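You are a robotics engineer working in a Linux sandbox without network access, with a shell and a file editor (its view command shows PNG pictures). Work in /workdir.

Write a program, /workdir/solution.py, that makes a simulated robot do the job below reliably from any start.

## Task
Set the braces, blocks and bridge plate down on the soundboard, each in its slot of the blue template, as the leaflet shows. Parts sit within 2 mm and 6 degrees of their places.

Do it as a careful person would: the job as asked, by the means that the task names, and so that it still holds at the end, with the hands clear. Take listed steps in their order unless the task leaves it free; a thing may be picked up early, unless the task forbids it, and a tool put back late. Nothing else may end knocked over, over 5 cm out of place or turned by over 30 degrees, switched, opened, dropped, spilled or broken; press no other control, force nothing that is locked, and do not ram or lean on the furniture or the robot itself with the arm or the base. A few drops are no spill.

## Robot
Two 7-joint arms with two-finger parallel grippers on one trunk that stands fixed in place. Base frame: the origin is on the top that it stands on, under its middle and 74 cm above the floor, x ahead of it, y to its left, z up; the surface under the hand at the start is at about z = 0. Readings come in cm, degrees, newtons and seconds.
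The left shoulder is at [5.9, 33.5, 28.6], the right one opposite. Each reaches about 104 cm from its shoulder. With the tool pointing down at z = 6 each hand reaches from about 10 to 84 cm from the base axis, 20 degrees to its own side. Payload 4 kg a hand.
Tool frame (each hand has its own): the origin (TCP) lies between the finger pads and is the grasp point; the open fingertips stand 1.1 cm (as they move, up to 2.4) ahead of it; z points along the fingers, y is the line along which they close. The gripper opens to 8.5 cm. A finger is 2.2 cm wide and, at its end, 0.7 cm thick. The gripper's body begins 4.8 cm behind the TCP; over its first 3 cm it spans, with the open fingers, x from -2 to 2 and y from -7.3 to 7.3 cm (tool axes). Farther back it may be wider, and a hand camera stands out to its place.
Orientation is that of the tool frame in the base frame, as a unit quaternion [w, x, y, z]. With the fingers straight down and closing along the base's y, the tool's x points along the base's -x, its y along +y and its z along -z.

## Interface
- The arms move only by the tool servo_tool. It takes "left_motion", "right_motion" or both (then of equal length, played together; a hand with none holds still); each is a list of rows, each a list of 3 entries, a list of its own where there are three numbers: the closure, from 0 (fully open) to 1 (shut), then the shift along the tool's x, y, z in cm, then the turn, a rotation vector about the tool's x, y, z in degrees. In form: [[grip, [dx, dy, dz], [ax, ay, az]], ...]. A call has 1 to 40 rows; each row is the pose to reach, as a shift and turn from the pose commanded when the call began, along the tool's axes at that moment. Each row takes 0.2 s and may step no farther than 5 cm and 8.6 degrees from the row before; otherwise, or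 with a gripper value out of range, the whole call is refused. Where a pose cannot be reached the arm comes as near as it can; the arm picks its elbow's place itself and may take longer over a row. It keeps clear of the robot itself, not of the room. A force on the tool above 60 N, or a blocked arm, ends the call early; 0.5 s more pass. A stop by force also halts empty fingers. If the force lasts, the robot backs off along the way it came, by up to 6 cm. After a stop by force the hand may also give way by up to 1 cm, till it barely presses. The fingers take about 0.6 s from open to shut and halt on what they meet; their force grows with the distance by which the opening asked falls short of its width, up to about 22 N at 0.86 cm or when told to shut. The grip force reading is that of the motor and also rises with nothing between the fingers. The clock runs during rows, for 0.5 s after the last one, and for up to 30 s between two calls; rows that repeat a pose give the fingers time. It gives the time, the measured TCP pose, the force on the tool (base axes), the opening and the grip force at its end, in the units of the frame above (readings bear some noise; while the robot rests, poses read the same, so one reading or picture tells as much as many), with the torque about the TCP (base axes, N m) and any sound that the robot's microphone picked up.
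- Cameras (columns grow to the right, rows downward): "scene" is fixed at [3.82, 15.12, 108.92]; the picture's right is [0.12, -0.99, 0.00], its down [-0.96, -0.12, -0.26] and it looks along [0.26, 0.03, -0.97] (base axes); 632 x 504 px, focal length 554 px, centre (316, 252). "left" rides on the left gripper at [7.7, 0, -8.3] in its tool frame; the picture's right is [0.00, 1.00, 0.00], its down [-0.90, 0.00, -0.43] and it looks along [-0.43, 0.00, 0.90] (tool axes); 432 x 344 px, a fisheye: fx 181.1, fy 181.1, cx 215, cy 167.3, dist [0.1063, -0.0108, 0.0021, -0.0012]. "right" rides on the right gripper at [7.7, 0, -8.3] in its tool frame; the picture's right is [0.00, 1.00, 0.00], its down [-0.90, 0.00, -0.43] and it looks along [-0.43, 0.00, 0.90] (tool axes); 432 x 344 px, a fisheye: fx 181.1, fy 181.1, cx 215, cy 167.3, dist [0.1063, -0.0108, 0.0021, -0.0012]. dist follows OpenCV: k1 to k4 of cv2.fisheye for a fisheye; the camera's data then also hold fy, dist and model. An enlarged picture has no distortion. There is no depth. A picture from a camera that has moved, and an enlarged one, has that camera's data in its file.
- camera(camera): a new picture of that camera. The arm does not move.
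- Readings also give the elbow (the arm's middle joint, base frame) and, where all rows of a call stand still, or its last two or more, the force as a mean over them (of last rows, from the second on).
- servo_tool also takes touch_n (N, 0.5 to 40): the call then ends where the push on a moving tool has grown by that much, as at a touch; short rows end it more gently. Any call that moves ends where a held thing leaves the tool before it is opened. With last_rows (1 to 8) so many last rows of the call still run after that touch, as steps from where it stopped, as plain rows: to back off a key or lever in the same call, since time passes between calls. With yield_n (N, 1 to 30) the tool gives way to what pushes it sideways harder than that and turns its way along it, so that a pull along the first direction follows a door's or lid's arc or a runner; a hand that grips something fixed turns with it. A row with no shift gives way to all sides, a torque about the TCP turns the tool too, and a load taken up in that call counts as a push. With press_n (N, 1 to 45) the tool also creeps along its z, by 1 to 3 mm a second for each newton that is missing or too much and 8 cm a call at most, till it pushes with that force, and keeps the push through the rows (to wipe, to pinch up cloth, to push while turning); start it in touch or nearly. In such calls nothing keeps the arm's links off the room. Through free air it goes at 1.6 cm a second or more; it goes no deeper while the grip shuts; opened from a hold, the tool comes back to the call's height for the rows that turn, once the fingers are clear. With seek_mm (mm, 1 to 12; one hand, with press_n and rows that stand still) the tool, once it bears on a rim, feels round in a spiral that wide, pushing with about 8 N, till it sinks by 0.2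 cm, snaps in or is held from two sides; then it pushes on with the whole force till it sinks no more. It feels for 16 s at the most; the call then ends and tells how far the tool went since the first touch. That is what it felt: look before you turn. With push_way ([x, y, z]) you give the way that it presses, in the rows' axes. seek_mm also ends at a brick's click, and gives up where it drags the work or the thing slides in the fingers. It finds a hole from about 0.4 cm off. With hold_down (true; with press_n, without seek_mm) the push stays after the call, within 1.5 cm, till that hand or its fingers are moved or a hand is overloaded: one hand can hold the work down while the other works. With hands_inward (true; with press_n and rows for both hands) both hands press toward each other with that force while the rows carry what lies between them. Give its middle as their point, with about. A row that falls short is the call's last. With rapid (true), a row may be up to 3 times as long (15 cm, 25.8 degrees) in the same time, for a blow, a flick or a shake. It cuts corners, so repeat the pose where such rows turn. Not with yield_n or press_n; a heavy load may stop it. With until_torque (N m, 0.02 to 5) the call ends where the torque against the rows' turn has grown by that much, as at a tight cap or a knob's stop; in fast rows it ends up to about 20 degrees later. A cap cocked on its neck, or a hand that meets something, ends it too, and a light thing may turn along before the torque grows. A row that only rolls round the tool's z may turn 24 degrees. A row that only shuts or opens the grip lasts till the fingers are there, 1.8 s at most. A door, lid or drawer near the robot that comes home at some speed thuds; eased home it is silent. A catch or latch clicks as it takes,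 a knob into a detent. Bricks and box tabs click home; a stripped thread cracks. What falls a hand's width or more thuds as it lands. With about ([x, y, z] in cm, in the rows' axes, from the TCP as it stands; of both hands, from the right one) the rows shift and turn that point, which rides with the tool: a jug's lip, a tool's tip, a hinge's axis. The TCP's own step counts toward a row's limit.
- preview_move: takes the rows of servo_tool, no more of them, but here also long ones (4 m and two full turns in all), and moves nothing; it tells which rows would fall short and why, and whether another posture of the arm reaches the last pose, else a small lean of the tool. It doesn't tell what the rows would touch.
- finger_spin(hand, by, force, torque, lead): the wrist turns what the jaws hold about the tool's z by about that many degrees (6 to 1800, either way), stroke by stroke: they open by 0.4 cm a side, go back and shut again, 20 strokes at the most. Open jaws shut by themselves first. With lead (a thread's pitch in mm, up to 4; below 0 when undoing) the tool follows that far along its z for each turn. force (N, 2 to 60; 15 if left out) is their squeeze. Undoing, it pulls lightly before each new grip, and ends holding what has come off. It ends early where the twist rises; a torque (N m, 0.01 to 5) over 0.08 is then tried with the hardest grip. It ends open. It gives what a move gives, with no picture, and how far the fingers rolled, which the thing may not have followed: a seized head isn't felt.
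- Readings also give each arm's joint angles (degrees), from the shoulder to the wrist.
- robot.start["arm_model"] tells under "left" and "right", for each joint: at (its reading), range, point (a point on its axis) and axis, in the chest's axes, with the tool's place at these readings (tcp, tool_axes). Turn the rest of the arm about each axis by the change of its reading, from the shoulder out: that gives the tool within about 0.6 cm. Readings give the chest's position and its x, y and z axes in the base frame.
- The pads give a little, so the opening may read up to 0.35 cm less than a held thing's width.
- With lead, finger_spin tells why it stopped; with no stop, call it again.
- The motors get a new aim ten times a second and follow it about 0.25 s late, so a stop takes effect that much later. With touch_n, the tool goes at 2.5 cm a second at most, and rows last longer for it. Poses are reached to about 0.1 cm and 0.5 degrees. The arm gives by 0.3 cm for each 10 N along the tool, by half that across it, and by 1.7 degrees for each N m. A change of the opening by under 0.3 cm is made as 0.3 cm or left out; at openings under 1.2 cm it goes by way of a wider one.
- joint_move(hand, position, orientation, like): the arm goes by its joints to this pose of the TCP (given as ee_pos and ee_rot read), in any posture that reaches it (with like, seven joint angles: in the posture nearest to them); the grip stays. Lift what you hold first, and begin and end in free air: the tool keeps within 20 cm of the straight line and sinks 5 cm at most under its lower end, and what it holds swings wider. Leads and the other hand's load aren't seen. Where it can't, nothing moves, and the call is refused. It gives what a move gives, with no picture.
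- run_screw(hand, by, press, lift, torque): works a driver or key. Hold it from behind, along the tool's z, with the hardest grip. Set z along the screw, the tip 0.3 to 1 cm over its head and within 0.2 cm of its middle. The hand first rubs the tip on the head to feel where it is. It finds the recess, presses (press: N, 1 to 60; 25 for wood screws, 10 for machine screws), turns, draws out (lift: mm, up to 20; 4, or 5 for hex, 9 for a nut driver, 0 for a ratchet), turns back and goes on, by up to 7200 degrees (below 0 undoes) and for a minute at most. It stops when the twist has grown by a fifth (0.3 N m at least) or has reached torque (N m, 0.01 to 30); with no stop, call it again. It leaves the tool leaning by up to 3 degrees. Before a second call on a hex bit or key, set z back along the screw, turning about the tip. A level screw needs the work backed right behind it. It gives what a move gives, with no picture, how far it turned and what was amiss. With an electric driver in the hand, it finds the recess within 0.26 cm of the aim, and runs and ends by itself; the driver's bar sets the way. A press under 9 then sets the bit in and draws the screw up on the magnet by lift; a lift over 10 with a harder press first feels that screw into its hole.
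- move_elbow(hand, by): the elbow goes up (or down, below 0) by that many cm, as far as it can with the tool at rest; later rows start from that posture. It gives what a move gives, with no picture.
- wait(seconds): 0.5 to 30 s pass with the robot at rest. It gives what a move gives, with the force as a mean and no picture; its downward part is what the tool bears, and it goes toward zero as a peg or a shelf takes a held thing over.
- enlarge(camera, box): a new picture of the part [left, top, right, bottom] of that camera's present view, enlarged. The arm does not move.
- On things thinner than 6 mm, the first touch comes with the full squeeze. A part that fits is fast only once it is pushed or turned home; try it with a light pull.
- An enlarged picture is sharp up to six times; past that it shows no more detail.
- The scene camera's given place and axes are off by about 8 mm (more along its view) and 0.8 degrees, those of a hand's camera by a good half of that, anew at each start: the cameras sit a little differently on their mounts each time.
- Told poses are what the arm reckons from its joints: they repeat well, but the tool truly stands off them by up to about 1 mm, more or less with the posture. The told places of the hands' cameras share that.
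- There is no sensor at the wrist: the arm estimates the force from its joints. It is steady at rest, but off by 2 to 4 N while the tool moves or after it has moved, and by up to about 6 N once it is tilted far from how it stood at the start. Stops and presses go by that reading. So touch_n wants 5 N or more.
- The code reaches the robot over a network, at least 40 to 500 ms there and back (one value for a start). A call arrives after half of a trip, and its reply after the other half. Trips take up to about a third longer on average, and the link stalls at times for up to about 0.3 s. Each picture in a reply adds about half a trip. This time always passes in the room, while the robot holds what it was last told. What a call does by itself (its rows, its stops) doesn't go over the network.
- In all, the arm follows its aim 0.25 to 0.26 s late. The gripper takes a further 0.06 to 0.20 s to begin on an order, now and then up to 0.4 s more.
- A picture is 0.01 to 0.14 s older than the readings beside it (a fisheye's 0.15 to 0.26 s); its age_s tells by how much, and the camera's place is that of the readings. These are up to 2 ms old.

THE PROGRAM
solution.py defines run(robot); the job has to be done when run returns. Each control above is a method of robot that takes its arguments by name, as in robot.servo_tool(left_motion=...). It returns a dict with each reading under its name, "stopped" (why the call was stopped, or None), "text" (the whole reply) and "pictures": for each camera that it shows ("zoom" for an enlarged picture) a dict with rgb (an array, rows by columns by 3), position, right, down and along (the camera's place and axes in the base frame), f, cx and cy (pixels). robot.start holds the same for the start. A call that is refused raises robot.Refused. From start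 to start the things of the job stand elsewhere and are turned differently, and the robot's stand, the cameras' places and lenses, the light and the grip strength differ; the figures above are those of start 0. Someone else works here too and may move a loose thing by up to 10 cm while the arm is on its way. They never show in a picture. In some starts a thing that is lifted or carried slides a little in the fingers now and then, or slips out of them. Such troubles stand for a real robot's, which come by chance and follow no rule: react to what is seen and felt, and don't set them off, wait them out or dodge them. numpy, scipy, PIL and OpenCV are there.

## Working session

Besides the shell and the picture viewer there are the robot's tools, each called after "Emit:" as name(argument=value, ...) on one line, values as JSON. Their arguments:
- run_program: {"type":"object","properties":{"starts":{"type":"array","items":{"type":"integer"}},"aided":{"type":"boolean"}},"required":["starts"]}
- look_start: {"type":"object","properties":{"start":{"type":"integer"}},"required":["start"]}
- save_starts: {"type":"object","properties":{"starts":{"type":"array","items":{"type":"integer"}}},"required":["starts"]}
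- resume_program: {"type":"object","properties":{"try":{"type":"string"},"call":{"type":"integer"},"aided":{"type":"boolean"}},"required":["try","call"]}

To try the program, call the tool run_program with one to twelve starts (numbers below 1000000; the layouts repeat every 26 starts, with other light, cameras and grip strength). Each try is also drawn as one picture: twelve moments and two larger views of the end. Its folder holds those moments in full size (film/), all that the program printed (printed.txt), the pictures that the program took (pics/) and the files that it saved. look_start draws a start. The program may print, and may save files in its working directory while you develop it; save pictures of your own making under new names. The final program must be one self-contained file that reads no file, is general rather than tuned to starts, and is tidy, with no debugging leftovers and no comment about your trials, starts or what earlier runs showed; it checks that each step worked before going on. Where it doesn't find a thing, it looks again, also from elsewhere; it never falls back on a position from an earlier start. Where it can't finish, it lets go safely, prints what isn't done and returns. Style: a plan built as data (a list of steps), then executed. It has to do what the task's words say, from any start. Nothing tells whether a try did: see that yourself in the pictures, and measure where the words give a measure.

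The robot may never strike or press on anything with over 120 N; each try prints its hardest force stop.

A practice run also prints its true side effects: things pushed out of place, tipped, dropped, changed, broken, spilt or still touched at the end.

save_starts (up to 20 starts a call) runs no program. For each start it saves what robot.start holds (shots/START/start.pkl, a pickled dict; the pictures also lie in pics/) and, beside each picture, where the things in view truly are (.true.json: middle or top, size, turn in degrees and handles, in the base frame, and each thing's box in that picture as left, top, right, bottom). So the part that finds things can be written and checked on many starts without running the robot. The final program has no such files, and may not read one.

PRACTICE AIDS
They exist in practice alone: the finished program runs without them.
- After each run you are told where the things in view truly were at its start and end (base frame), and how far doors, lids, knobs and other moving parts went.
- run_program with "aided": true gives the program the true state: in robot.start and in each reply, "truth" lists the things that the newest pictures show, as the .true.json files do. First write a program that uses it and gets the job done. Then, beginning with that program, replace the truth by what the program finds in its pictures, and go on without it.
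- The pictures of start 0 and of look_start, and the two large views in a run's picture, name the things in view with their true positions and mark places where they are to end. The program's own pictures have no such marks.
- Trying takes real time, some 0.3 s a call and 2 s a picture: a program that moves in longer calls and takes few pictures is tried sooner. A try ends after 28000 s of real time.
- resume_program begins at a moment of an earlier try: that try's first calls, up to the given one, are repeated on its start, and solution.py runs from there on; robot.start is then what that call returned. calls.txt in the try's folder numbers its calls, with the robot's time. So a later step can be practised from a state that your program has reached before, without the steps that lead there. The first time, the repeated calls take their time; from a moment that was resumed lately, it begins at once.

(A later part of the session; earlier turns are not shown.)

View /tmp/m1.png

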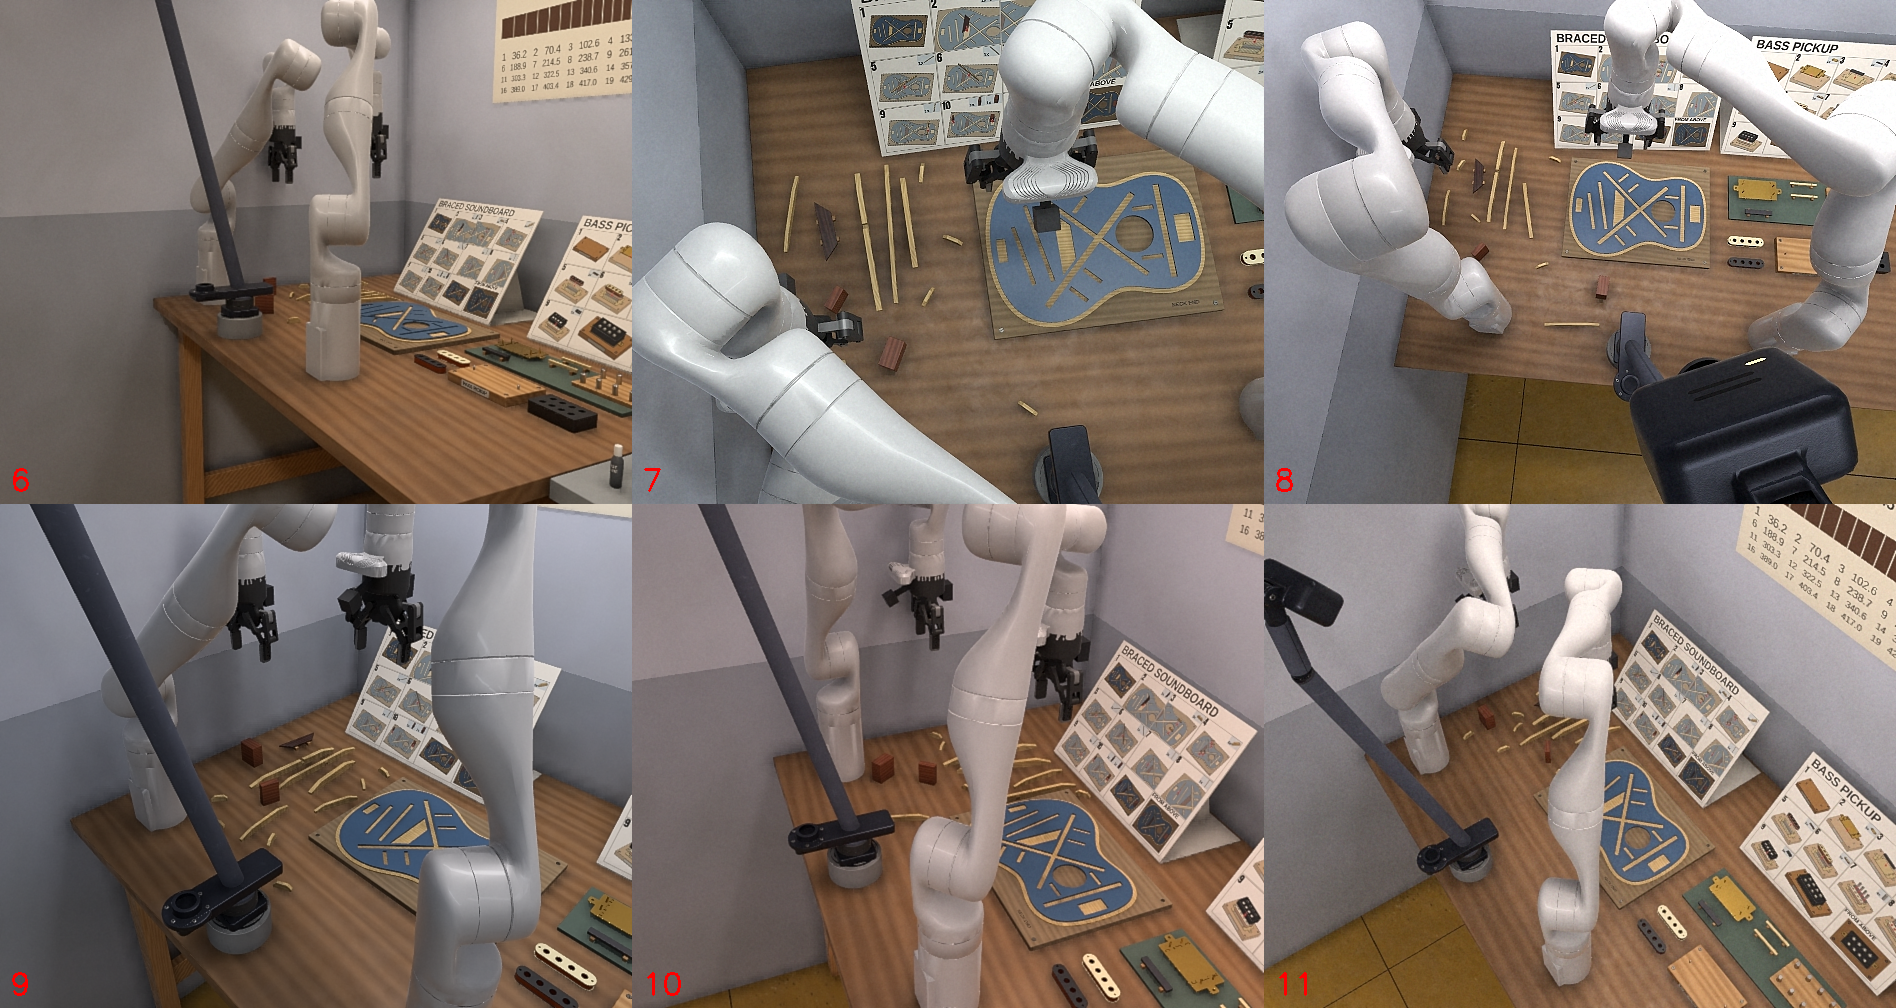

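```bash
cd /workdir; cat > /tmp/m.py <<'E'
import pickle,json,numpy as np,cv2
import collections
al=collections.defaultdict(list)
W=1400;img=np.full((900,1400,3),255,np.uint8)
for s in range(26):
    T={}
    for c in ['scene','left','right']:
        t=json.load(open(f'shots/{s}/pics/000_{c}.true.json'))['things']
        for x in t: T[(x['name'],tuple(x['centre']))]=x
    for k,v in T.items(): al[k[0]].append((s,v['centre'],v['size'],v['yaw'],v['tilt'],[kk for kk in v if kk not in('name','centre','size','yaw','tilt','box','foot_top_z')]))
for n,l in al.items():
    print(n,len(l),set(tuple(x[2]) for x in l),set(x[4] for x in l),set(tuple(x[5]) for x in l))
    print('   ',' '.join(f"{x[0]}:({x[1][0]:.0f},{x[1][1]:.0f},{x[3]:.0f})" for x in l))
E
python3 /tmp/m.py
cat > solution.py <<'E'
import numpy as np
from scipy.spatial.transform import Rotation as Rot
def run(robot):
    r=robot.start
    print([ (t['name'],t) for t in r.get('truth',[])] if isinstance(r.get('truth'),list) else r.get('truth'))
    # lift the right arm aside and look at the leaflet
    r=robot.joint_move(hand='right',position=[30,-25,30],orientation=[0,0,1,0])
    print(r['text'])
    r=robot.camera(camera='scene')
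    for b in ([289,0,415,85],[400,0,535,85],[289,70,415,165],[400,70,535,165],[315,165,520,330],[170,110,330,310]):
        r=robot.enlarge(camera='scene',box=b)
        print({k:(v if k!='rgb' else v.shape) for k,v in r['pictures']['zoom'].items()})
    print(r['text'])
E
```

```text
wide cross brace 26 {(23.8, 0.9, 1.5)} {0} {()}
    0:(55,50,-176) 1:(46,26,4) 2:(25,62,0) 3:(35,26,4) 4:(38,67,5) 5:(42,28,4) 6:(39,19,0) 7:(41,26,3) 8:(41,37,-2) 9:(36,28,-3) 10:(40,27,0) 11:(46,27,177) 12:(37,26,-6) 13:(17,40,2) 14:(17,30,-84) 15:(42,49,12) 16:(39,26,3) 17:(38,37,1) 18:(40,27,0) 19:(37,27,-1) 20:(33,27,1) 21:(41,37,3) 22:(32,26,0) 23:(39,36,-2) 24:(40,27,7) 25:(41,27,4)
slim cross brace 26 {(23.8, 0.7, 1.5)} {0} {()}
    0:(47,33,6) 1:(48,39,170) 2:(-13,45,-90) 3:(40,23,0) 4:(42,63,0) 5:(28,22,0) 6:(37,24,0) 7:(42,22,-2) 8:(40,33,0) 9:(40,24,0) 10:(40,10,179) 11:(39,24,-1) 12:(46,38,7) 13:(40,23,0) 14:(35,36,175) 15:(40,33,0) 16:(38,23,-3) 17:(37,33,-5) 18:(31,37,-175) 19:(39,23,3) 20:(37,22,4) 21:(39,32,-1) 22:(34,9,-179) 23:(40,33,0) 24:(40,23,0) 25:(40,23,0)
transverse bar 26 {(15.6, 0.9, 1.7)} {0} {()}
    0:(41,29,5) 1:(43,20,1) 2:(28,55,9) 3:(40,18,0) 4:(55,77,-176) 5:(40,19,0) 6:(42,11,-10) 7:(43,19,1) 8:(34,28,14) 9:(39,19,7) 10:(44,21,-9) 11:(43,20,-2) 12:(40,20,4) 13:(42,18,1) 14:(45,32,0) 15:(37,24,26) 16:(43,19,-4) 17:(44,27,-2) 18:(43,15,-159) 19:(44,19,0) 20:(46,18,-4) 21:(44,28,-4) 22:(34,22,-2) 23:(41,28,-15) 24:(2,16,-123) 25:(38,19,-5)
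long tone bar 26 {(13.3, 0.6, 1.4)} {0} {()}
    0:(37,24,-6) 1:(46,16,-1) 2:(28,59,-3) 3:(37,12,17) 4:(37,61,0) 5:(46,14,-9) 6:(44,16,6) 7:(47,38,-13) 8:(5,14,-85) 9:(19,17,7) 10:(46,14,9) 11:(46,15,-10) 12:(46,17,5) 13:(42,15,0) 14:(45,22,-2) 15:(12,7,-12) 16:(44,15,1) 17:(42,24,2) 18:(34,22,-170) 19:(44,15,-2) 20:(45,16,0) 21:(35,51,11) 22:(46,18,9) 23:(32,51,7) 24:(37,16,-178) 25:(51,14,-91)
short tone bar 26 {(10.0, 0.6, 1.4)} {0} {()}
    0:(7,47,-133) 1:(22,32,-140) 2:(4,66,-3) 3:(17,40,-30) 4:(12,48,167) 5:(12,16,-18) 6:(50,36,138) 7:(32,40,13) 8:(33,49,-178) 9:(33,12,-15) 10:(13,11,-15) 11:(45,37,3) 12:(14,21,-58) 13:(12,15,-7) 14:(26,20,-4) 15:(11,22,1) 16:(23,30,-85) 17:(27,47,-12) 18:(19,14,156) 19:(28,36,-26) 20:(23,40,173) 21:(57,45,170) 22:(23,18,-13) 23:(14,22,100) 24:(23,17,17) 25:(19,16,84)
short brace 154 {(3.4, 0.6, 1.3)} {0} {()}
    0:(52,10,95) 0:(22,30,-173) 0:(25,35,-39) 0:(29,46,26) 0:(32,21,29) 0:(28,31,-22) 1:(47,22,171) 1:(6,17,147) 1:(24,13,11) 1:(33,12,137) 1:(44,11,113) 1:(26,22,-137) 2:(11,73,175) 2:(35,67,161) 2:(4,48,-175) 2:(28,49,-104) 2:(1,44,-45) 3:(24,32,-123) 3:(57,32,150) 3:(18,12,155) 3:(51,8,148) 3:(33,40,-37) 3:(56,37,-104) 4:(19,71,156) 4:(53,68,-126) 4:(29,55,-45) 4:(21,66,-115) 4:(35,80,123) 5:(49,9,-19) 5:(21,19,5) 5:(20,32,-96) 5:(26,36,-103) 5:(17,-2,-158) 5:(23,28,141) 6:(16,26,-178) 6:(26,28,-130) 6:(5,16,82) 6:(15,3,-11) 6:(11,26,-176) 6:(35,37,166) 7:(51,16,-13) 7:(10,4,48) 7:(39,12,-120) 7:(30,17,143) 7:(22,37,-48) 7:(20,32,-174) 8:(45,47,-25) 8:(30,41,54) 8:(16,41,-139) 8:(49,22,72) 8:(54,48,-8) 8:(19,22,115) 9:(16,12,-153) 9:(48,12,-102) 9:(10,2,-64) 9:(42,12,-128) 9:(12,23,-70) 9:(17,29,145) 10:(30,34,52) 10:(5,7,-105) 10:(52,6,128) 10:(29,16,115) 10:(31,23,152) 10:(30,39,128) 11:(23,25,-10) 11:(30,29,19) 11:(32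,10,174) 11:(52,34,-23) 11:(32,33,-45) 11:(18,34,-169) 12:(21,28,-119) 12:(31,34,-85) 12:(52,7,-72) 12:(31,10,-128) 12:(18,12,-34) 12:(47,13,0) 13:(27,26,-29) 13:(42,37,33) 13:(44,13,-2) 13:(41,28,-127) 13:(33,25,-171) 13:(22,19,84) 14:(52,13,73) 14:(29,51,-75) 14:(42,20,8) 14:(51,48,-86) 14:(25,41,81) 14:(36,46,-47) 15:(26,38,-72) 15:(4,25,14) 15:(11,27,-168) 15:(11,16,-105) 15:(52,38,-70) 15:(42,37,-91) 16:(13,15,78) 16:(42,39,-73) 16:(14,27,-49) 16:(21,20,-14) 16:(14,0,112) 16:(18,4,-144) 17:(6,25,-135) 17:(21,40,70) 17:(25,27,146) 17:(56,30,-77) 17:(30,22,78) 17:(27,40,-12) 18:(51,8,-33) 18:(49,40,135) 18:(30,15,151) 18:(55,31,-98) 18:(19,27,-75) 18:(27,11,2) 19:(22,23,-57) 19:(27,18,-17) 19:(53,37,-134) 19:(40,38,-66) 19:(17,8,53) 19:(40,9,-167) 20:(26,32,8) 20:(43,10,-165) 20:(20,17,-46) 20:(50,10,157) 20:(29,14,-161) 20:(35,15,161) 21:(18,25,-71) 21:(21,37,-17) 21:(15,14,158) 21:(38,22,60) 21:(22,31,155) 21:(16,31,-144) 22:(31,30,166) 22:(17,4,-178) 22:(41,36,112) 22:(31,34,-33) 22:(16,23,57) 22:(42,12,-10) 23:(29,40,-13) 23:(9,16,74) 23:(32,46,34) 23:(30,24,81) 23:(57,43,28) 23:(21,34,-31) 24:(24,26,-29) 24:(39,11,-18) 24:(13,4,-139) 24:(50,38,-180) 24:(54,33,-149) 24:(37,42,149) 25:(23,19,82) 25:(22,30,8) 25:(24,35,70) 25:(51,36,-7) 25:(30,37,137) 25:(45,11,156)
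neck block 26 {(2.6, 4.6, 5.0)} {0} {()}
    0:(53,41,39) 1:(7,24,-76) 2:(22,48,43) 3:(11,2,87) 4:(13,67,171) 5:(59,32,137) 6:(12,15,-109) 7:(21,24,63) 8:(14,7,85) 9:(31,36,-1) 10:(14,27,121) 11:(24,36,0) 12:(17,36,-141) 13:(17,34,-107) 14:(33,25,-12) 15:(21,46,5) 16:(4,20,56) 17:(10,42,-94) 18:(12,26,70) 19:(23,30,91) 20:(13,6,-139) 21:(32,24,-22) 22:(47,38,167) 23:(12,49,-27) 24:(27,39,134) 25:(33,14,4)
tail block 26 {(1.4, 3.8, 5.0)} {0} {()}
    0:(22,22,-53) 1:(32,18,-75) 2:(5,71,154) 3:(5,21,105) 4:(36,52,-70) 5:(34,12,-179) 6:(22,33,-77) 7:(31,32,54) 8:(21,38,54) 9:(24,22,-104) 10:(22,22,47) 11:(32,16,-34) 12:(26,38,-131) 13:(27,17,-138) 14:(28,25,-128) 15:(47,20,-7) 16:(34,12,77) 17:(44,20,68) 18:(28,30,97) 19:(16,29,0) 20:(51,32,59) 21:(25,45,12) 22:(17,40,-1) 23:(4,21,71) 24:(17,36,-59) 25:(11,20,-53)
bridge plate 26 {(2.4, 10.4, 0.5)} {0} {()}
    0:(38,42,-87) 1:(46,31,-92) 2:(22,67,-81) 3:(40,33,-94) 4:(38,72,-89) 5:(45,36,-106) 6:(40,30,-127) 7:(43,33,-84) 8:(42,42,-85) 9:(43,34,-96) 10:(41,34,-99) 11:(43,32,-84) 12:(42,32,-83) 13:(50,34,-114) 14:(46,42,-95) 15:(38,42,-92) 16:(40,32,-101) 17:(40,42,-90) 18:(39,31,-77) 19:(43,32,-78) 20:(36,35,-91) 21:(39,43,-93) 22:(48,31,-97) 23:(40,42,-98) 24:(40,34,-93) 25:(40,32,-90)
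leaflet 25 {(42.0, 19.3, 26.5)} {0} {()}
    0:(65,7,-90) 1:(64,-1,-90) 2:(49,-18,-90) 3:(64,2,-90) 5:(64,3,-90) 6:(64,0,-92) 7:(65,1,-89) 8:(63,2,-86) 9:(64,9,-91) 10:(64,2,-90) 11:(64,2,-90) 12:(64,4,-90) 13:(64,2,-90) 14:(64,9,-88) 15:(63,13,-89) 16:(64,6,-91) 17:(62,4,-92) 18:(64,2,-90) 19:(63,-2,-90) 20:(65,4,-90) 21:(64,13,-91) 22:(65,3,-90) 23:(64,16,-92) 24:(63,2,-89) 25:(65,3,-90)
plate rest 18 {(3.2, 4.4, 0.8)} {0} {()}
    0:(38,42,-87) 1:(46,31,-92) 3:(40,33,-94) 5:(45,36,-106) 7:(43,33,-84) 8:(42,42,-85) 9:(43,34,-96) 10:(41,34,-99) 13:(50,34,-114) 14:(46,42,-95) 15:(38,42,-92) 16:(40,32,-101) 17:(40,42,-90) 19:(43,32,-78) 20:(36,35,-91) 21:(39,43,-93) 23:(40,42,-98) 24:(40,34,-93)
base plate 2 {(12.4, 5.4, 1.4)} {0} {()}
    2:(29,-6,-90) 4:(44,-1,-90)
bar magnet 2 {(6.8, 1.2, 0.6)} {0} {()}
    2:(22,-6,-90) 4:(37,-1,-90)
cream coil 1 {(8.8, 2.2, 1.3)} {0} {()}
    4:(30,2,-90)
```

Emit:
run_program(starts=[0], aided=true)

```text
start 0: the program ran to its end; ended at 4 s after 8 calls; force stops 0; side effects: none; picture: runs/004_start0/film.png
truly, at the start (base frame, cm): wide cross brace middle [54.9, 50.4, 0.8], turned -176.0 degrees; slim cross brace middle [47.1, 33.1, 0.8], turned 6.0 degrees; transverse bar middle [41.2, 28.7, 0.9], turned 5.0 degrees; long tone bar middle [36.9, 24.3, 0.7], turned -6.0 degrees; short tone bar middle [7.1, 46.7, 0.7], turned -133.0 degrees; short brace middle [51.7, 9.5, 0.7], turned 95.0 degrees; short brace middle [21.8, 30.3, 0.7], turned -173.0 degrees; short brace middle [25.2, 34.7, 0.7], turned -39.0 degrees; short brace middle [28.7, 46.5, 0.7], turned 26.0 degrees; short brace middle [32.5, 20.7, 0.7], turned 29.0 degrees; short brace middle [27.9, 30.7, 0.7], turned -22.0 degrees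; neck block middle [52.8, 41.1, 2.5], turned 39.0 degrees; tail block middle [22.5, 21.7, 2.5], turned -53.0 degrees; bridge plate middle [37.7, 42.0, 1.1], turned -87.0 degrees; leaflet middle [64.6, 7.4, 13.3], turned -90.0 degrees; plate rest middle [37.7, 42.0, 0.4], turned -87.0 degrees
truly, at the end (base frame, cm): wide cross brace middle [54.9, 50.4, 0.8], turned -176.0 degrees; slim cross brace middle [47.1, 33.1, 0.8], turned 6.0 degrees; transverse bar middle [41.2, 28.7, 0.9], turned 5.0 degrees; long tone bar middle [36.9, 24.3, 0.7], turned -6.0 degrees; short tone bar middle [7.1, 46.7, 0.7], turned -133.0 degrees; short brace middle [51.7, 9.5, 0.7], turned 95.0 degrees; short brace middle [21.8, 30.3, 0.7], turned -173.0 degrees; short brace middle [25.2, 34.7, 0.7], turned -39.0 degrees; short brace middle [28.7, 46.5, 0.7], turned 26.0 degrees; short brace middle [32.5, 20.7, 0.7], turned 29.0 degrees; short brace middle [27.9, 30.7, 0.7], turned -22.0 degrees; neck block middle [52.8, 41.1, 2.5], turned 39.0 degrees; tail block middle [22.5, 21.7, 2.5], turned -53.0 degrees; bridge plate middle [37.7, 42.0, 1.1], turned -87.0 degrees; cream coil middle [29.5, -28.2, 0.7], turned -90.0 degrees; bar magnet middle [37.4, -31.4, 1.8], turned -90.0 degrees
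 [42.0, 19.3, 26.5], 'yaw': -90.0, 'tilt': 0, 'foot_top_z': [0.0, 26.5]}), ('plate rest', {'name': 'plate rest', 'centre': [37.7, 42.0, 0.4], 'size': [3.2, 4.4, 0.8], 'yaw': -87.0, 'tilt': 0, 'foot_top_z': [0.0, 0.8]})]
clock: 3.4
left_ee_pos: [35.52, 45.44, 34.98]
left_ee_rot: [0.001, -0.001, 1.0, 0.0]
left_force: [0.0, 0.0, 0.0]
left_wrist_torque: [0.0, 0.02, 0.01]
left_gripper_width: 8.51
left_grasp_force: 0.1
left_joint angles: [-13.0, 1.0, 10.3, 97.7, -0.2, 81.3, -156.7]
left_elbow: [6.71, 33.69, 70.7]
right_ee_pos: [29.97, -25.02, 29.95]
right_ee_rot: [0.002, 0.001, 1.0, 0.001]
right_force: [0.5, 1.2, 1.3]
right_wrist_torque: [-0.13, 0.11, 0.12]
right_gripper_width: 8.51
right_grasp_force: 0.0
right_joint angles: [100.5, -22.5, 59.3, 115.5, 19.9, 77.0, 132.1]
right_elbow: [9.71, -48.21, 67.7]
chest position: [0.02, -0.02, 28.6]
chest axes: [[1.0, 0.0, 0.0], [0.0, 1.0, 0.0], [0.0, 0.0, 1.0]]
{'position': array([  3.82,  15.12, 108.92]), 'right': array([ 0.1208, -0.9927,  0.    ]), 'down': array([-0.9587, -0.1167, -0.2595]), 'along': array([ 0.2576,  0.0313, -0.9657]), 'f': 2777.3, 'cx': 135.4, 'cy': 1264.0, 'age_s': 0.023, 'rgb': (504, 632, 3)}
{'position': array([  3.82,  15.12, 108.92]), 'right': array([ 0.1208, -0.9927,  0.    ]), 'down': array([-0.9587, -0.1167, -0.2595]), 'along': array([ 0.2576,  0.0313, -0.9657]), 'f': 2592.2, 'cx': -393.2, 'cy': 1179.7, 'age_s': 0.046, 'rgb': (504, 632, 3)}
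{'position': array([  3.82,  15.12, 108.92]), 'right': array([ 0.1208, -0.9927,  0.    ]), 'down': array([-0.9587, -0.1167, -0.2595]), 'along': array([ 0.2576,  0.0313, -0.9657]), 'f': 2777.3, 'cx': 135.4, 'cy': 926.6, 'age_s': 0.036, 'rgb': (504, 632, 3)}
{'position': array([  3.82,  15.12, 108.92]), 'right': array([ 0.1208, -0.9927,  0.    ]), 'down': array([-0.9587, -0.1167, -0.2595]), 'along': array([ 0.2576,  0.0313, -0.9657]), 'f': 2592.2, 'cx': -393.2, 'cy': 881.7, 'age_s': 0.036, 'rgb': (504, 632, 3)}
{'position': array([  3.82,  15.12, 108.92]), 'right': array([ 0.1208, -0.9927,  0.    ]), 'down': array([-0.9587, -0.1167, -0.2595]), 'along': array([ 0.2576,  0.0313, -0.9657]), 'f': 1691.3, 'cx': 6.0, 'cy': 265.7, 'age_s': 0.025, 'rgb': (504, 632, 3)}
{'position': array([  3.82,  15.12, 108.92]), 'right': array([ 0.1208, -0.9927,  0.    ]), 'down': array([-0.9587, -0.1167, -0.2595]), 'along': array([ 0.2576,  0.0313, -0.9657]), 'f': 1395.3, 'cx': 482.3, 'cy': 357.8, 'age_s': 0.038, 'rgb': (504, 632, 3)}
2.52 times; it has an f, cx and cy of its own
```

```bash
cd /workdir; ls runs/004_start0 runs/004_start0/pics; cat runs/004_start0/calls.txt; python3 - <<'E'
import cv2,glob,numpy as np
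f=sorted(glob.glob('runs/004_start0/pics/*zoom*.png'))
a=[cv2.imread(x) for x in f]
cv2.imwrite('/tmp/a.png',np.vstack([np.hstack(a[:2]),np.hstack(a[2:4])]))
cv2.imwrite('/tmp/b.png',cv2.resize(np.hstack(a[4:6]),None,fx=1.5,fy=1.5,interpolation=cv2.INTER_CUBIC))
E
```

```text
runs/004_start0:
calls.txt
film
film.png
pics
printed.txt
solution.py

runs/004_start0/pics:
000_left.json
000_left.png
000_right.json
000_right.png
000_scene.json
000_scene.png
002_scene.json
002_scene.png
003_zoom.json
003_zoom.png
004_zoom.json
004_zoom.png
005_zoom.json
005_zoom.png
006_zoom.json
006_zoom.png
007_zoom.json
007_zoom.png
008_zoom.json
008_zoom.png
1 3.4 s joint_move
2 3.4 s camera
3 3.5 s enlarge
4 3.6 s enlarge
5 3.7 s enlarge
6 3.8 s enlarge
7 3.9 s enlarge
8 4.0 s enlarge
```

View /tmp/a.png

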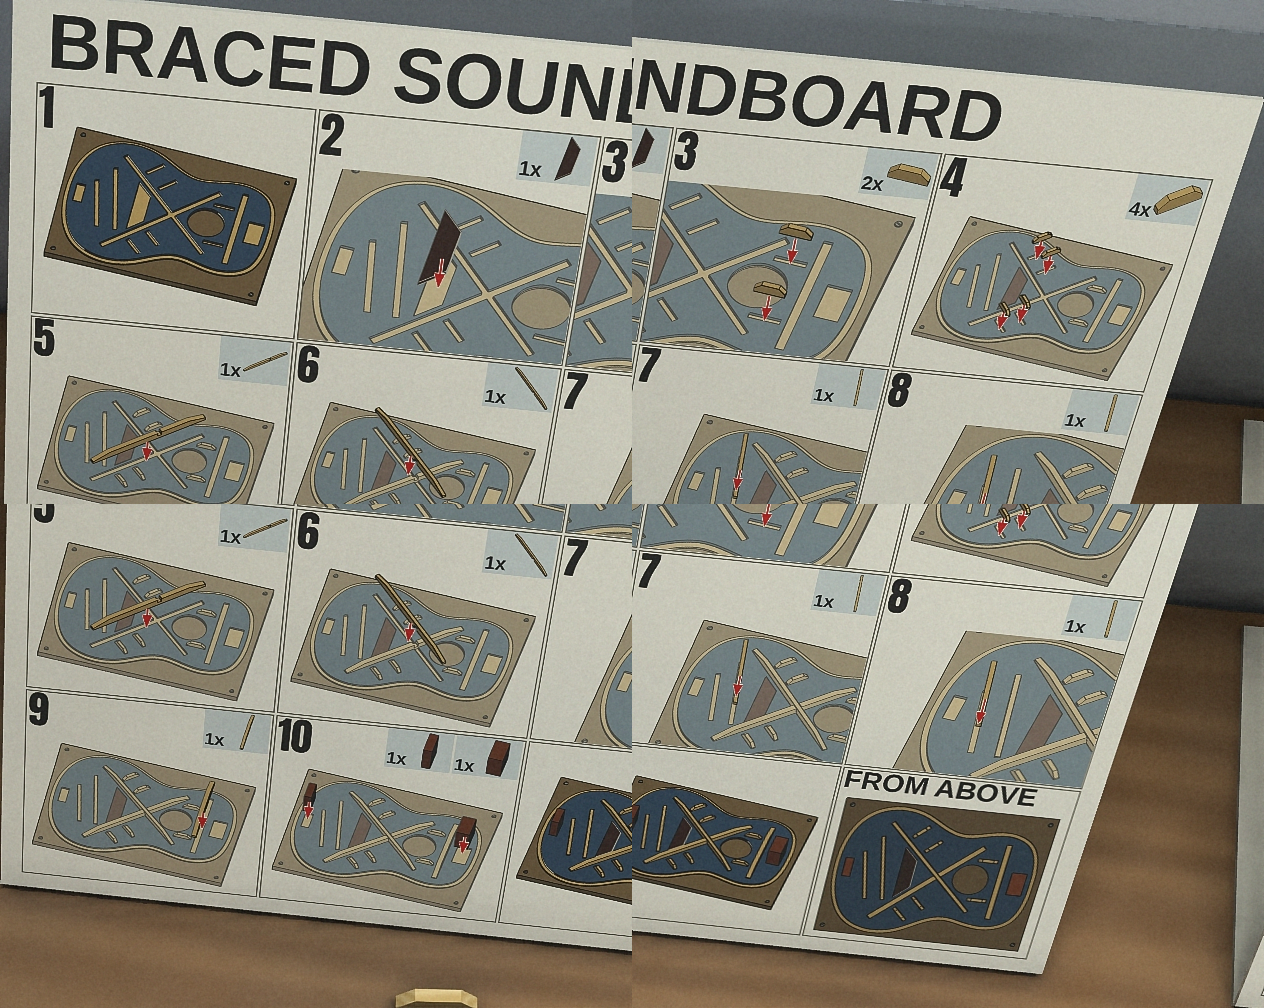

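View /tmp/b.png

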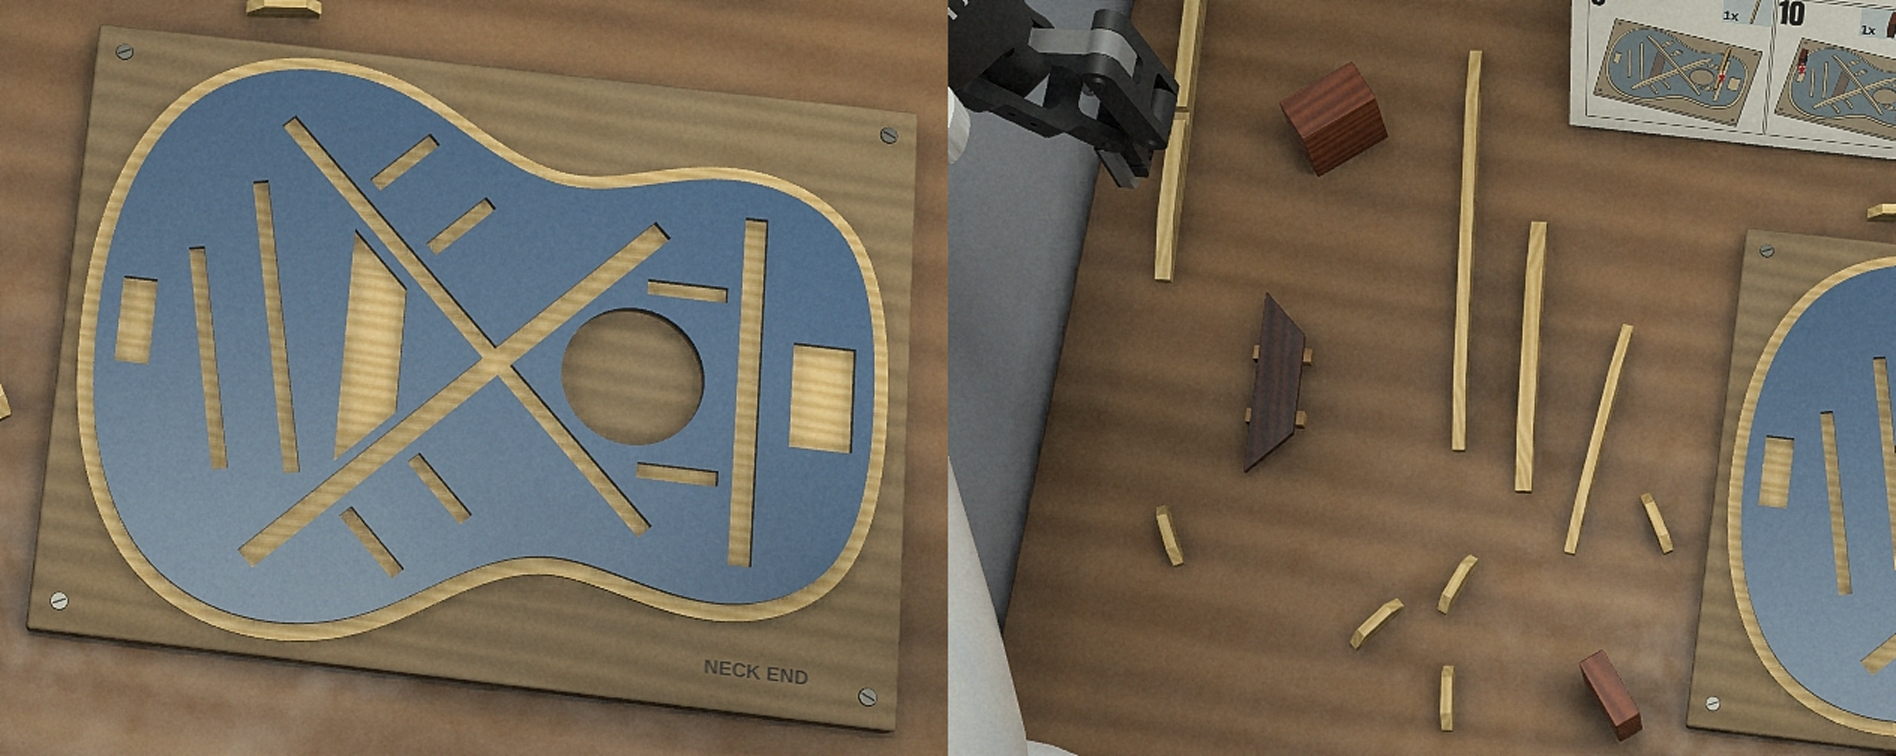

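```bash
cd /workdir; cat > solution.py <<'E'
import numpy as np, os, sys, pickle
from scipy.spatial.transform import Rotation as Rot
def Rtool(yaw,tilt=0):
    return Rot.from_euler('z',yaw,degrees=True)*Rot.from_quat([0,1,0,0])*Rot.from_euler('y',tilt,degrees=True)
def q(R):
    x,y,z,w=R.as_quat(); return [w,x,y,z]
def run(robot):
    print(os.getcwd(), os.listdir('.'), os.path.exists('/workdir/shots'), sys.version)
    log=[]
    def rec(r):
        log.append({k:v for k,v in r.items()}); return r
    r=robot.joint_move(hand='left',position=[35,40,30],orientation=q(Rtool(0)))
    for (cx,cy,z,yaw) in [(34,-2,20,0),(34,-2,20,80),(34,-2,20,-80),(34,-2,20,170),(34,6,10,0),(34,-10,10,0),(34,6,10,90),(34,-10,10,-90)]:
        R=Rtool(yaw)
        p=np.array([cx,cy,z])-R.apply([2.0,0,0])
        try:
            r=robot.joint_move(hand='right',position=list(p),orientation=q(R))
        except robot.Refused as e:
            print('refused',e); continue
        print(p,yaw,r['right_ee_pos'],r['right_ee_rot'],r['right_joint angles'],r['clock'])
        r=robot.wait(seconds=0.5)
        print('   ',r['right_ee_pos'],r['right_ee_rot'],r['right_joint angles'],r['clock'])
        rec(robot.camera(camera='right'))
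        for b in ([110,20,320,190],[110,20,230,115],[200,20,320,115],[110,95,230,190],[200,95,320,190]):
            r=rec(robot.enlarge(camera='right',box=b))
        print({k:(v if k!='rgb' else v.shape) for k,v in r['pictures']['zoom'].items()})
    print(r['text'])
    r=robot.servo_tool(right_motion=[[0.9,[0,0,0],[0,0,0]]])
    print(r['text']); print(r.keys(), r['pictures'].keys())
    r=robot.preview_move(right_motion=[[0.9,[0,0,100],[0,0,0]]])
    print(r)
    pickle.dump(log,open('log.pkl','wb'))
E
```

```text
(no output)
```

Emit:
run_program(starts=[0])

```text
start 0: the program ran to its end; ended at 77 s after 67 calls; force stops 0; side effects: none; picture: runs/005_start0/film.png
truly, at the start (base frame, cm): wide cross brace middle [54.9, 50.4, 0.8], turned -176.0 degrees; slim cross brace middle [47.1, 33.1, 0.8], turned 6.0 degrees; transverse bar middle [41.2, 28.7, 0.9], turned 5.0 degrees; long tone bar middle [36.9, 24.3, 0.7], turned -6.0 degrees; short tone bar middle [7.1, 46.7, 0.7], turned -133.0 degrees; short brace middle [51.7, 9.5, 0.7], turned 95.0 degrees; short brace middle [21.8, 30.3, 0.7], turned -173.0 degrees; short brace middle [25.2, 34.7, 0.7], turned -39.0 degrees; short brace middle [28.7, 46.5, 0.7], turned 26.0 degrees; short brace middle [32.5, 20.7, 0.7], turned 29.0 degrees; short brace middle [27.9, 30.7, 0.7], turned -22.0 degrees; neck block middle [52.8, 41.1, 2.5], turned 39.0 degrees; tail block middle [22.5, 21.7, 2.5], turned -53.0 degrees; bridge plate middle [37.7, 42.0, 1.1], turned -87.0 degrees; leaflet middle [64.6, 7.4, 13.3], turned -90.0 degrees; plate rest middle [37.7, 42.0, 0.4], turned -87.0 degrees
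truly, at the end (base frame, cm): wide cross brace middle [54.9, 50.4, 0.8], turned -176.0 degrees; slim cross brace middle [47.1, 33.1, 0.8], turned 6.0 degrees; transverse bar middle [41.2, 28.7, 0.9], turned 5.0 degrees; long tone bar middle [36.9, 24.3, 0.7], turned -6.0 degrees; short tone bar middle [7.1, 46.7, 0.7], turned -133.0 degrees; short brace middle [51.7, 9.5, 0.7], turned 95.0 degrees; short brace middle [21.8, 30.3, 0.7], turned -173.0 degrees; short brace middle [25.2, 34.7, 0.7], turned -39.0 degrees; short brace middle [28.7, 46.5, 0.7], turned 26.0 degrees; short brace middle [32.5, 20.7, 0.7], turned 29.0 degrees; short brace middle [27.9, 30.7, 0.7], turned -22.0 degrees; neck block middle [52.8, 41.1, 2.5], turned 39.0 degrees; tail block middle [22.5, 21.7, 2.5], turned -53.0 degrees; bridge plate middle [37.7, 42.0, 1.1], turned -87.0 degrees; cream coil middle [29.5, -28.2, 0.7], turned -90.0 degrees; black coil middle [23.9, -28.2, 0.7], turned -90.0 degrees
osition': array([34.04,  0.39, 18.28]), 'right': array([-1.    , -0.0022,  0.002 ]), 'down': array([-0.0012,  0.9054,  0.4246]), 'along': array([-0.0028,  0.4246, -0.9054]), 'f': 582.1, 'cx': 49.9, 'cy': 307.8, 'age_s': 0.187, 'rgb': (432, 432, 3)}
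[ 34. -12.  10.] -90 [34.0, -11.99, 10.02] [0.001, 0.707, 0.707, -0.001] [13.1, 28.4, -31.8, 120.4, 24.4, 37.6, 28.4] 74.3
    [33.99, -11.99, 10.0] [0.001, 0.707, 0.707, -0.001] [13.1, 28.4, -31.8, 120.4, 24.4, 37.6, 28.4] 75.4
{'position': array([33.98, -4.25, 18.23]), 'right': array([ 1.0e+00, -1.2e-03, -4.0e-04]), 'down': array([-9.000e-04, -9.005e-01,  4.349e-01]), 'along': array([-0.001 , -0.4349, -0.9005]), 'f': 582.1, 'cx': 49.9, 'cy': 307.8, 'age_s': 0.202, 'rgb': (432, 432, 3)}
3.21 times; it has an f, cx and cy of its own
clock: 77.3
left_ee_pos: [34.99, 39.96, 29.99]
left_ee_rot: [0.001, 0.001, 1.0, 0.002]
left_force: [-0.6, 1.2, 2.0]
left_mean force: [-0.6, 1.16, 2.02]
left_wrist_torque: [-0.08, -0.06, 0.28]
left_gripper_width: 8.51
left_grasp_force: 0.1
left_joint angles: [-125.9, -35.3, -69.4, 106.8, -32.7, 87.4, -117.8]
left_elbow: [19.8, 12.3, 62.61]
right_ee_pos: [33.99, -11.99, 10.0]
right_ee_rot: [0.001, 0.707, 0.707, -0.001]
right_force: [1.1, -1.0, 0.5]
right_mean force: [1.13, -0.96, 0.51]
right_wrist_torque: [0.2, 0.31, 0.03]
right_gripper_width: 0.87
right_grasp_force: 0.0
right_joint angles: [13.1, 28.4, -31.8, 120.4, 24.4, 37.6, 28.4]
right_elbow: [25.29, -29.12, 65.82]
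right joints allow a turn about the tool's z of: [300.0, -190.0]
chest position: [0.02, -0.02, 28.6]
chest axes: [[1.0, 0.0, 0.0], [0.0, 1.0, 0.0], [0.0, 0.0, 1.0]]
dict_keys(['stopped', 'text', 'clock', 'left_ee_pos', 'left_ee_rot', 'left_force', 'left_mean force', 'left_wrist_torque', 'left_gripper_width', 'left_grasp_force', 'left_joint angles', 'left_elbow', 'right_ee_pos', 'right_ee_rot', 'right_force', 'right_mean force', 'right_wrist_torque', 'right_gripper_width', 'right_grasp_force', 'right_joint angles', 'right_elbow', "right joints allow a turn about the tool's z of", 'chest position', 'chest axes', 'pictures']) dict_keys([])
{'stopped': None, 'text': 'right hand would fall short: row 1 (row 1: joint 2 at its end (1 is at the shoulder); short by 31.5 cm and 0.0 degrees; no clear posture reaches the last pose from here)', 'right hand would fall short': 'row 1 (row 1: joint 2 at its end (1 is at the shoulder); short by 31.5 cm and 0.0 degrees; no clear posture reaches the last pose from here)', 'pictures': {}}
```

```bash
cd /workdir; cat runs/005_start0/printed.txt | head -32; ls runs/005_start0; ls; python3 - <<'E'
import cv2,glob,numpy as np
f=sorted(glob.glob('runs/005_start0/pics/*.png'))
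f=[x for x in f if '000_' not in x]
def pad(a):
    o=np.zeros((432,432,3),np.uint8);o[:a.shape[0],:a.shape[1]]=a;return o
a=[pad(cv2.imread(x)) for x in f]
print([cv2.imread(x).shape for x in f[:6]])
cv2.imwrite('/tmp/a.png',np.vstack([np.hstack(a[0:4]),np.hstack(a[24:28])]))
E
```

```text
/workdir/runs/005_start0 ['.link', 'solution.py', 'printed.txt', 'pics'] True 3.13.15 (main, Aug  5 2026, 12:25:43) [GCC 15.3.0]
[36. -2. 20.] 0 [35.96, -2.03, 19.96] [0.0, 0.001, 1.0, -0.001] [37.4, 23.5, -11.8, 98.4, 5.6, 58.7, 128.7] 7.2
    [35.98, -2.0, 19.95] [0.0, 0.001, 1.0, -0.002] [37.5, 23.6, -11.7, 98.2, 5.6, 58.9, 128.7] 8.2
{'position': array([28.28, -1.92, 28.2 ]), 'right': array([ 0.003 ,  1.    , -0.0048]), 'down': array([ 9.028e-01, -6.000e-04,  4.301e-01]), 'along': array([ 0.4301, -0.0056, -0.9028]), 'f': 582.1, 'cx': 49.9, 'cy': 307.8, 'age_s': 0.205, 'rgb': (432, 432, 3)}
[ 3.43472964e+01 -3.03844940e-02  2.00000000e+01] 80 [34.35, -0.01, 19.98] [-0.001, -0.642, 0.767, 0.001] [91.0, 34.9, 65.9, 99.5, -34.2, 68.6, -115.7] 21.8
    [34.34, -0.01, 19.99] [-0.001, -0.642, 0.767, 0.001] [90.9, 34.9, 65.9, 99.5, -34.2, 68.6, -115.7] 22.9
{'position': array([32.98, -7.57, 28.2 ]), 'right': array([-0.9845,  0.1754,  0.002 ]), 'down': array([0.1592, 0.889 , 0.4295]), 'along': array([ 0.0736,  0.4231, -0.9031]), 'f': 582.1, 'cx': 49.9, 'cy': 307.8, 'age_s': 0.173, 'rgb': (432, 432, 3)}
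[34.34729636 -3.96961551 20.        ] -80 [34.37, -3.96, 20.03] [-0.001, 0.643, 0.765, -0.003] [27.0, 22.3, -25.0, 102.3, 10.8, 58.1, 43.8] 32.1
    [34.37, -3.95, 20.02] [-0.001, 0.643, 0.765, -0.003] [27.0, 22.3, -25.0, 102.3, 10.8, 58.1, 43.7] 33.2
{'position': array([33.08,  3.66, 28.26]), 'right': array([ 0.9851,  0.1717, -0.0044]), 'down': array([ 0.1566, -0.8876,  0.4333]), 'along': array([ 0.0705, -0.4276, -0.9012]), 'f': 582.1, 'cx': 49.9, 'cy': 307.8, 'age_s': 0.188, 'rgb': (432, 432, 3)}
[32.03038449 -1.65270364 20.        ] 170 [32.03, -1.69, 19.99] [0.001, 0.996, -0.086, 0.0] [71.2, 21.1, 28.5, 103.9, -11.6, 58.0, -48.1] 39.0
    [32.02, -1.69, 19.98] [0.001, 0.996, -0.086, 0.0] [71.2, 21.1, 28.5, 103.8, -11.6, 58.0, -48.1] 40.0
{'position': array([39.58, -2.97, 28.22]), 'right': array([-0.1725, -0.9851,  0.0033]), 'down': array([-0.8893,  0.1571,  0.4295]), 'along': array([-0.4236,  0.0711, -0.903 ]), 'f': 582.1, 'cx': 49.9, 'cy': 307.8, 'age_s': 0.195, 'rgb': (432, 432, 3)}
[36.  6. 10.] 0 [35.99, 5.97, 10.07] [-0.001, 0.0, 1.0, 0.0] [23.2, 49.0, -50.9, 92.7, 42.7, 59.6, 92.8] 48.4
    [35.98, 5.97, 10.05] [-0.001, 0.0, 1.0, 0.0] [23.2, 49.0, -50.8, 92.7, 42.7, 59.6, 92.8] 49.4
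{'position': array([28.29,  6.  , 18.28]), 'right': array([ 0.0017,  1.    , -0.0022]), 'down': array([ 9.033e-01, -7.000e-04,  4.290e-01]), 'along': array([ 0.429 , -0.0027, -0.9033]), 'f': 582.1, 'cx': 49.9, 'cy': 307.8, 'age_s': 0.186, 'rgb': (432, 432, 3)}
[ 36. -10.  10.] 0 [36.03, -10.06, 10.03] [0.001, 0.001, 1.0, 0.001] [8.3, 33.5, -40.7, 115.5, 32.2, 42.4, 111.1] 51.7
    [36.01, -10.01, 9.99] [0.0, 0.0, 1.0, 0.0] [8.4, 33.6, -40.7, 115.4, 32.2, 42.6, 111.0] 52.7
{'position': array([28.29, -9.98, 18.21]), 'right': array([ 8.0e-04,  1.0e+00, -1.2e-03]), 'down': array([ 9.024e-01, -2.000e-04,  4.309e-01]), 'along': array([ 0.4309, -0.0014, -0.9024]), 'f': 582.1, 'cx': 49.9, 'cy': 307.8, 'age_s': 0.194, 'rgb': (432, 432, 3)}
[34.  8. 10.] 90 [33.99, 8.02, 10.02] [0.002, 0.708, -0.706, 0.001] [86.4, 47.3, 52.9, 94.0, -42.0, 60.9, -110.5] 65.1
    [33.99, 8.0, 10.01] [0.003, 0.708, -0.706, 0.0] [86.4, 47.3, 52.9, 94.0, -42.0, 60.9, -110.4] 66.2
{'position': array([34.04,  0.39, 18.28]), 'right': array([-1.    , -0.0022,  0.002 ]), 'down': array([-0.0012,  0.9054,  0.4246]), 'along': array([-0.0028,  0.4246, -0.9054]), 'f': 582.1, 'cx': 49.9, 'cy': 307.8, 'age_s': 0.187, 'rgb': (432, 432, 3)}
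[ 34. -12.  10.] -90 [34.0, -11.99, 10.02] [0.001, 0.707, 0.707, -0.001] [13.1, 28.4, -31.8, 120.4, 24.4, 37.6, 28.4] 74.3
    [33.99, -11.99, 10.0] [0.001, 0.707, 0.707, -0.001] [13.1, 28.4, -31.8, 120.4, 24.4, 37.6, 28.4] 75.4
{'position': array([33.98, -4.25, 18.23]), 'right': array([ 1.0e+00, -1.2e-03, -4.0e-04]), 'down': array([-9.000e-04, -9.005e-01,  4.349e-01]), 'along': array([-0.001 , -0.4349, -0.9005]), 'f': 582.1, 'cx': 49.9, 'cy': 307.8, 'age_s': 0.202, 'rgb': (432, 432, 3)}
3.21 times; it has an f, cx and cy of its own
clock: 77.3
left_ee_pos: [34.99, 39.96, 29.99]
left_ee_rot: [0.001, 0.001, 1.0, 0.002]
left_force: [-0.6, 1.2, 2.0]
left_mean force: [-0.6, 1.16, 2.02]
left_wrist_torque: [-0.08, -0.06, 0.28]
calls.txt
film
film.png
log.pkl
pics
printed.txt
solution.py
pics
runs
shots
solution.py
start0
[(344, 432, 3), (432, 432, 3), (432, 432, 3), (432, 432, 3), (432, 432, 3), (432, 432, 3)]
```

View /tmp/a.png

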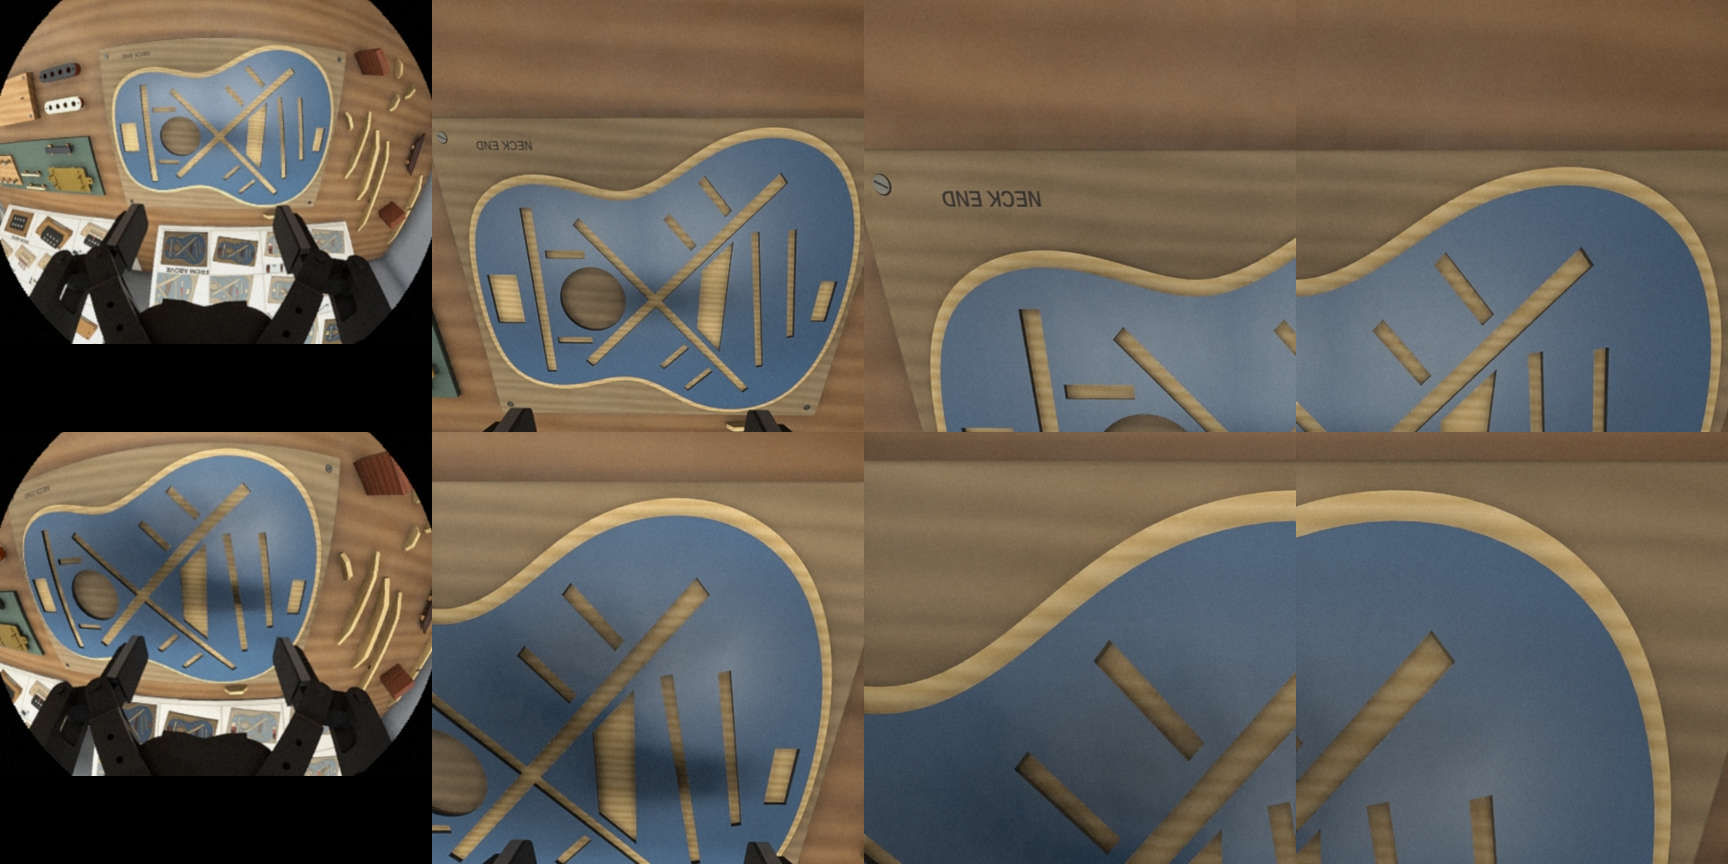

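```bash
cd /workdir; mkdir -p dev; cat > dev/rect.py <<'E'
import pickle,numpy as np,cv2
log=pickle.load(open('runs/005_start0/log.pkl','rb'))
def proj(p,P):
    d=P-p['position']
    x,y,z=d@p['right'],d@p['down'],d@p['along']
    return p['cx']+p['f']*x/z,p['cy']+p['f']*y/z
res=0.04
xs=np.arange(52,18,-res);ys=np.arange(22,-24,-res)
X,Y=np.meshgrid(xs,ys,indexing='ij')
out=[]
for zt in [1.5]:
  for i in (1,7):
    p=log[i]['pictures']['zoom']
    u,v=proj(p,np.stack([X,Y,X*0+zt],-1))
    out.append(cv2.remap(p['rgb'],u.astype('f4'),v.astype('f4'),cv2.INTER_CUBIC)[:,:,::-1])
cv2.imwrite('/tmp/a.png',np.hstack(out))
a=[cv2.resize(log[i]['pictures']['zoom']['rgb'][:,:,::-1],None,fx=2,fy=2,interpolation=cv2.INTER_CUBIC) for i in (28,29)]
cv2.imwrite('/tmp/b.png',np.hstack(a))
E
python3 dev/rect.py
```

```text
(no output)
```

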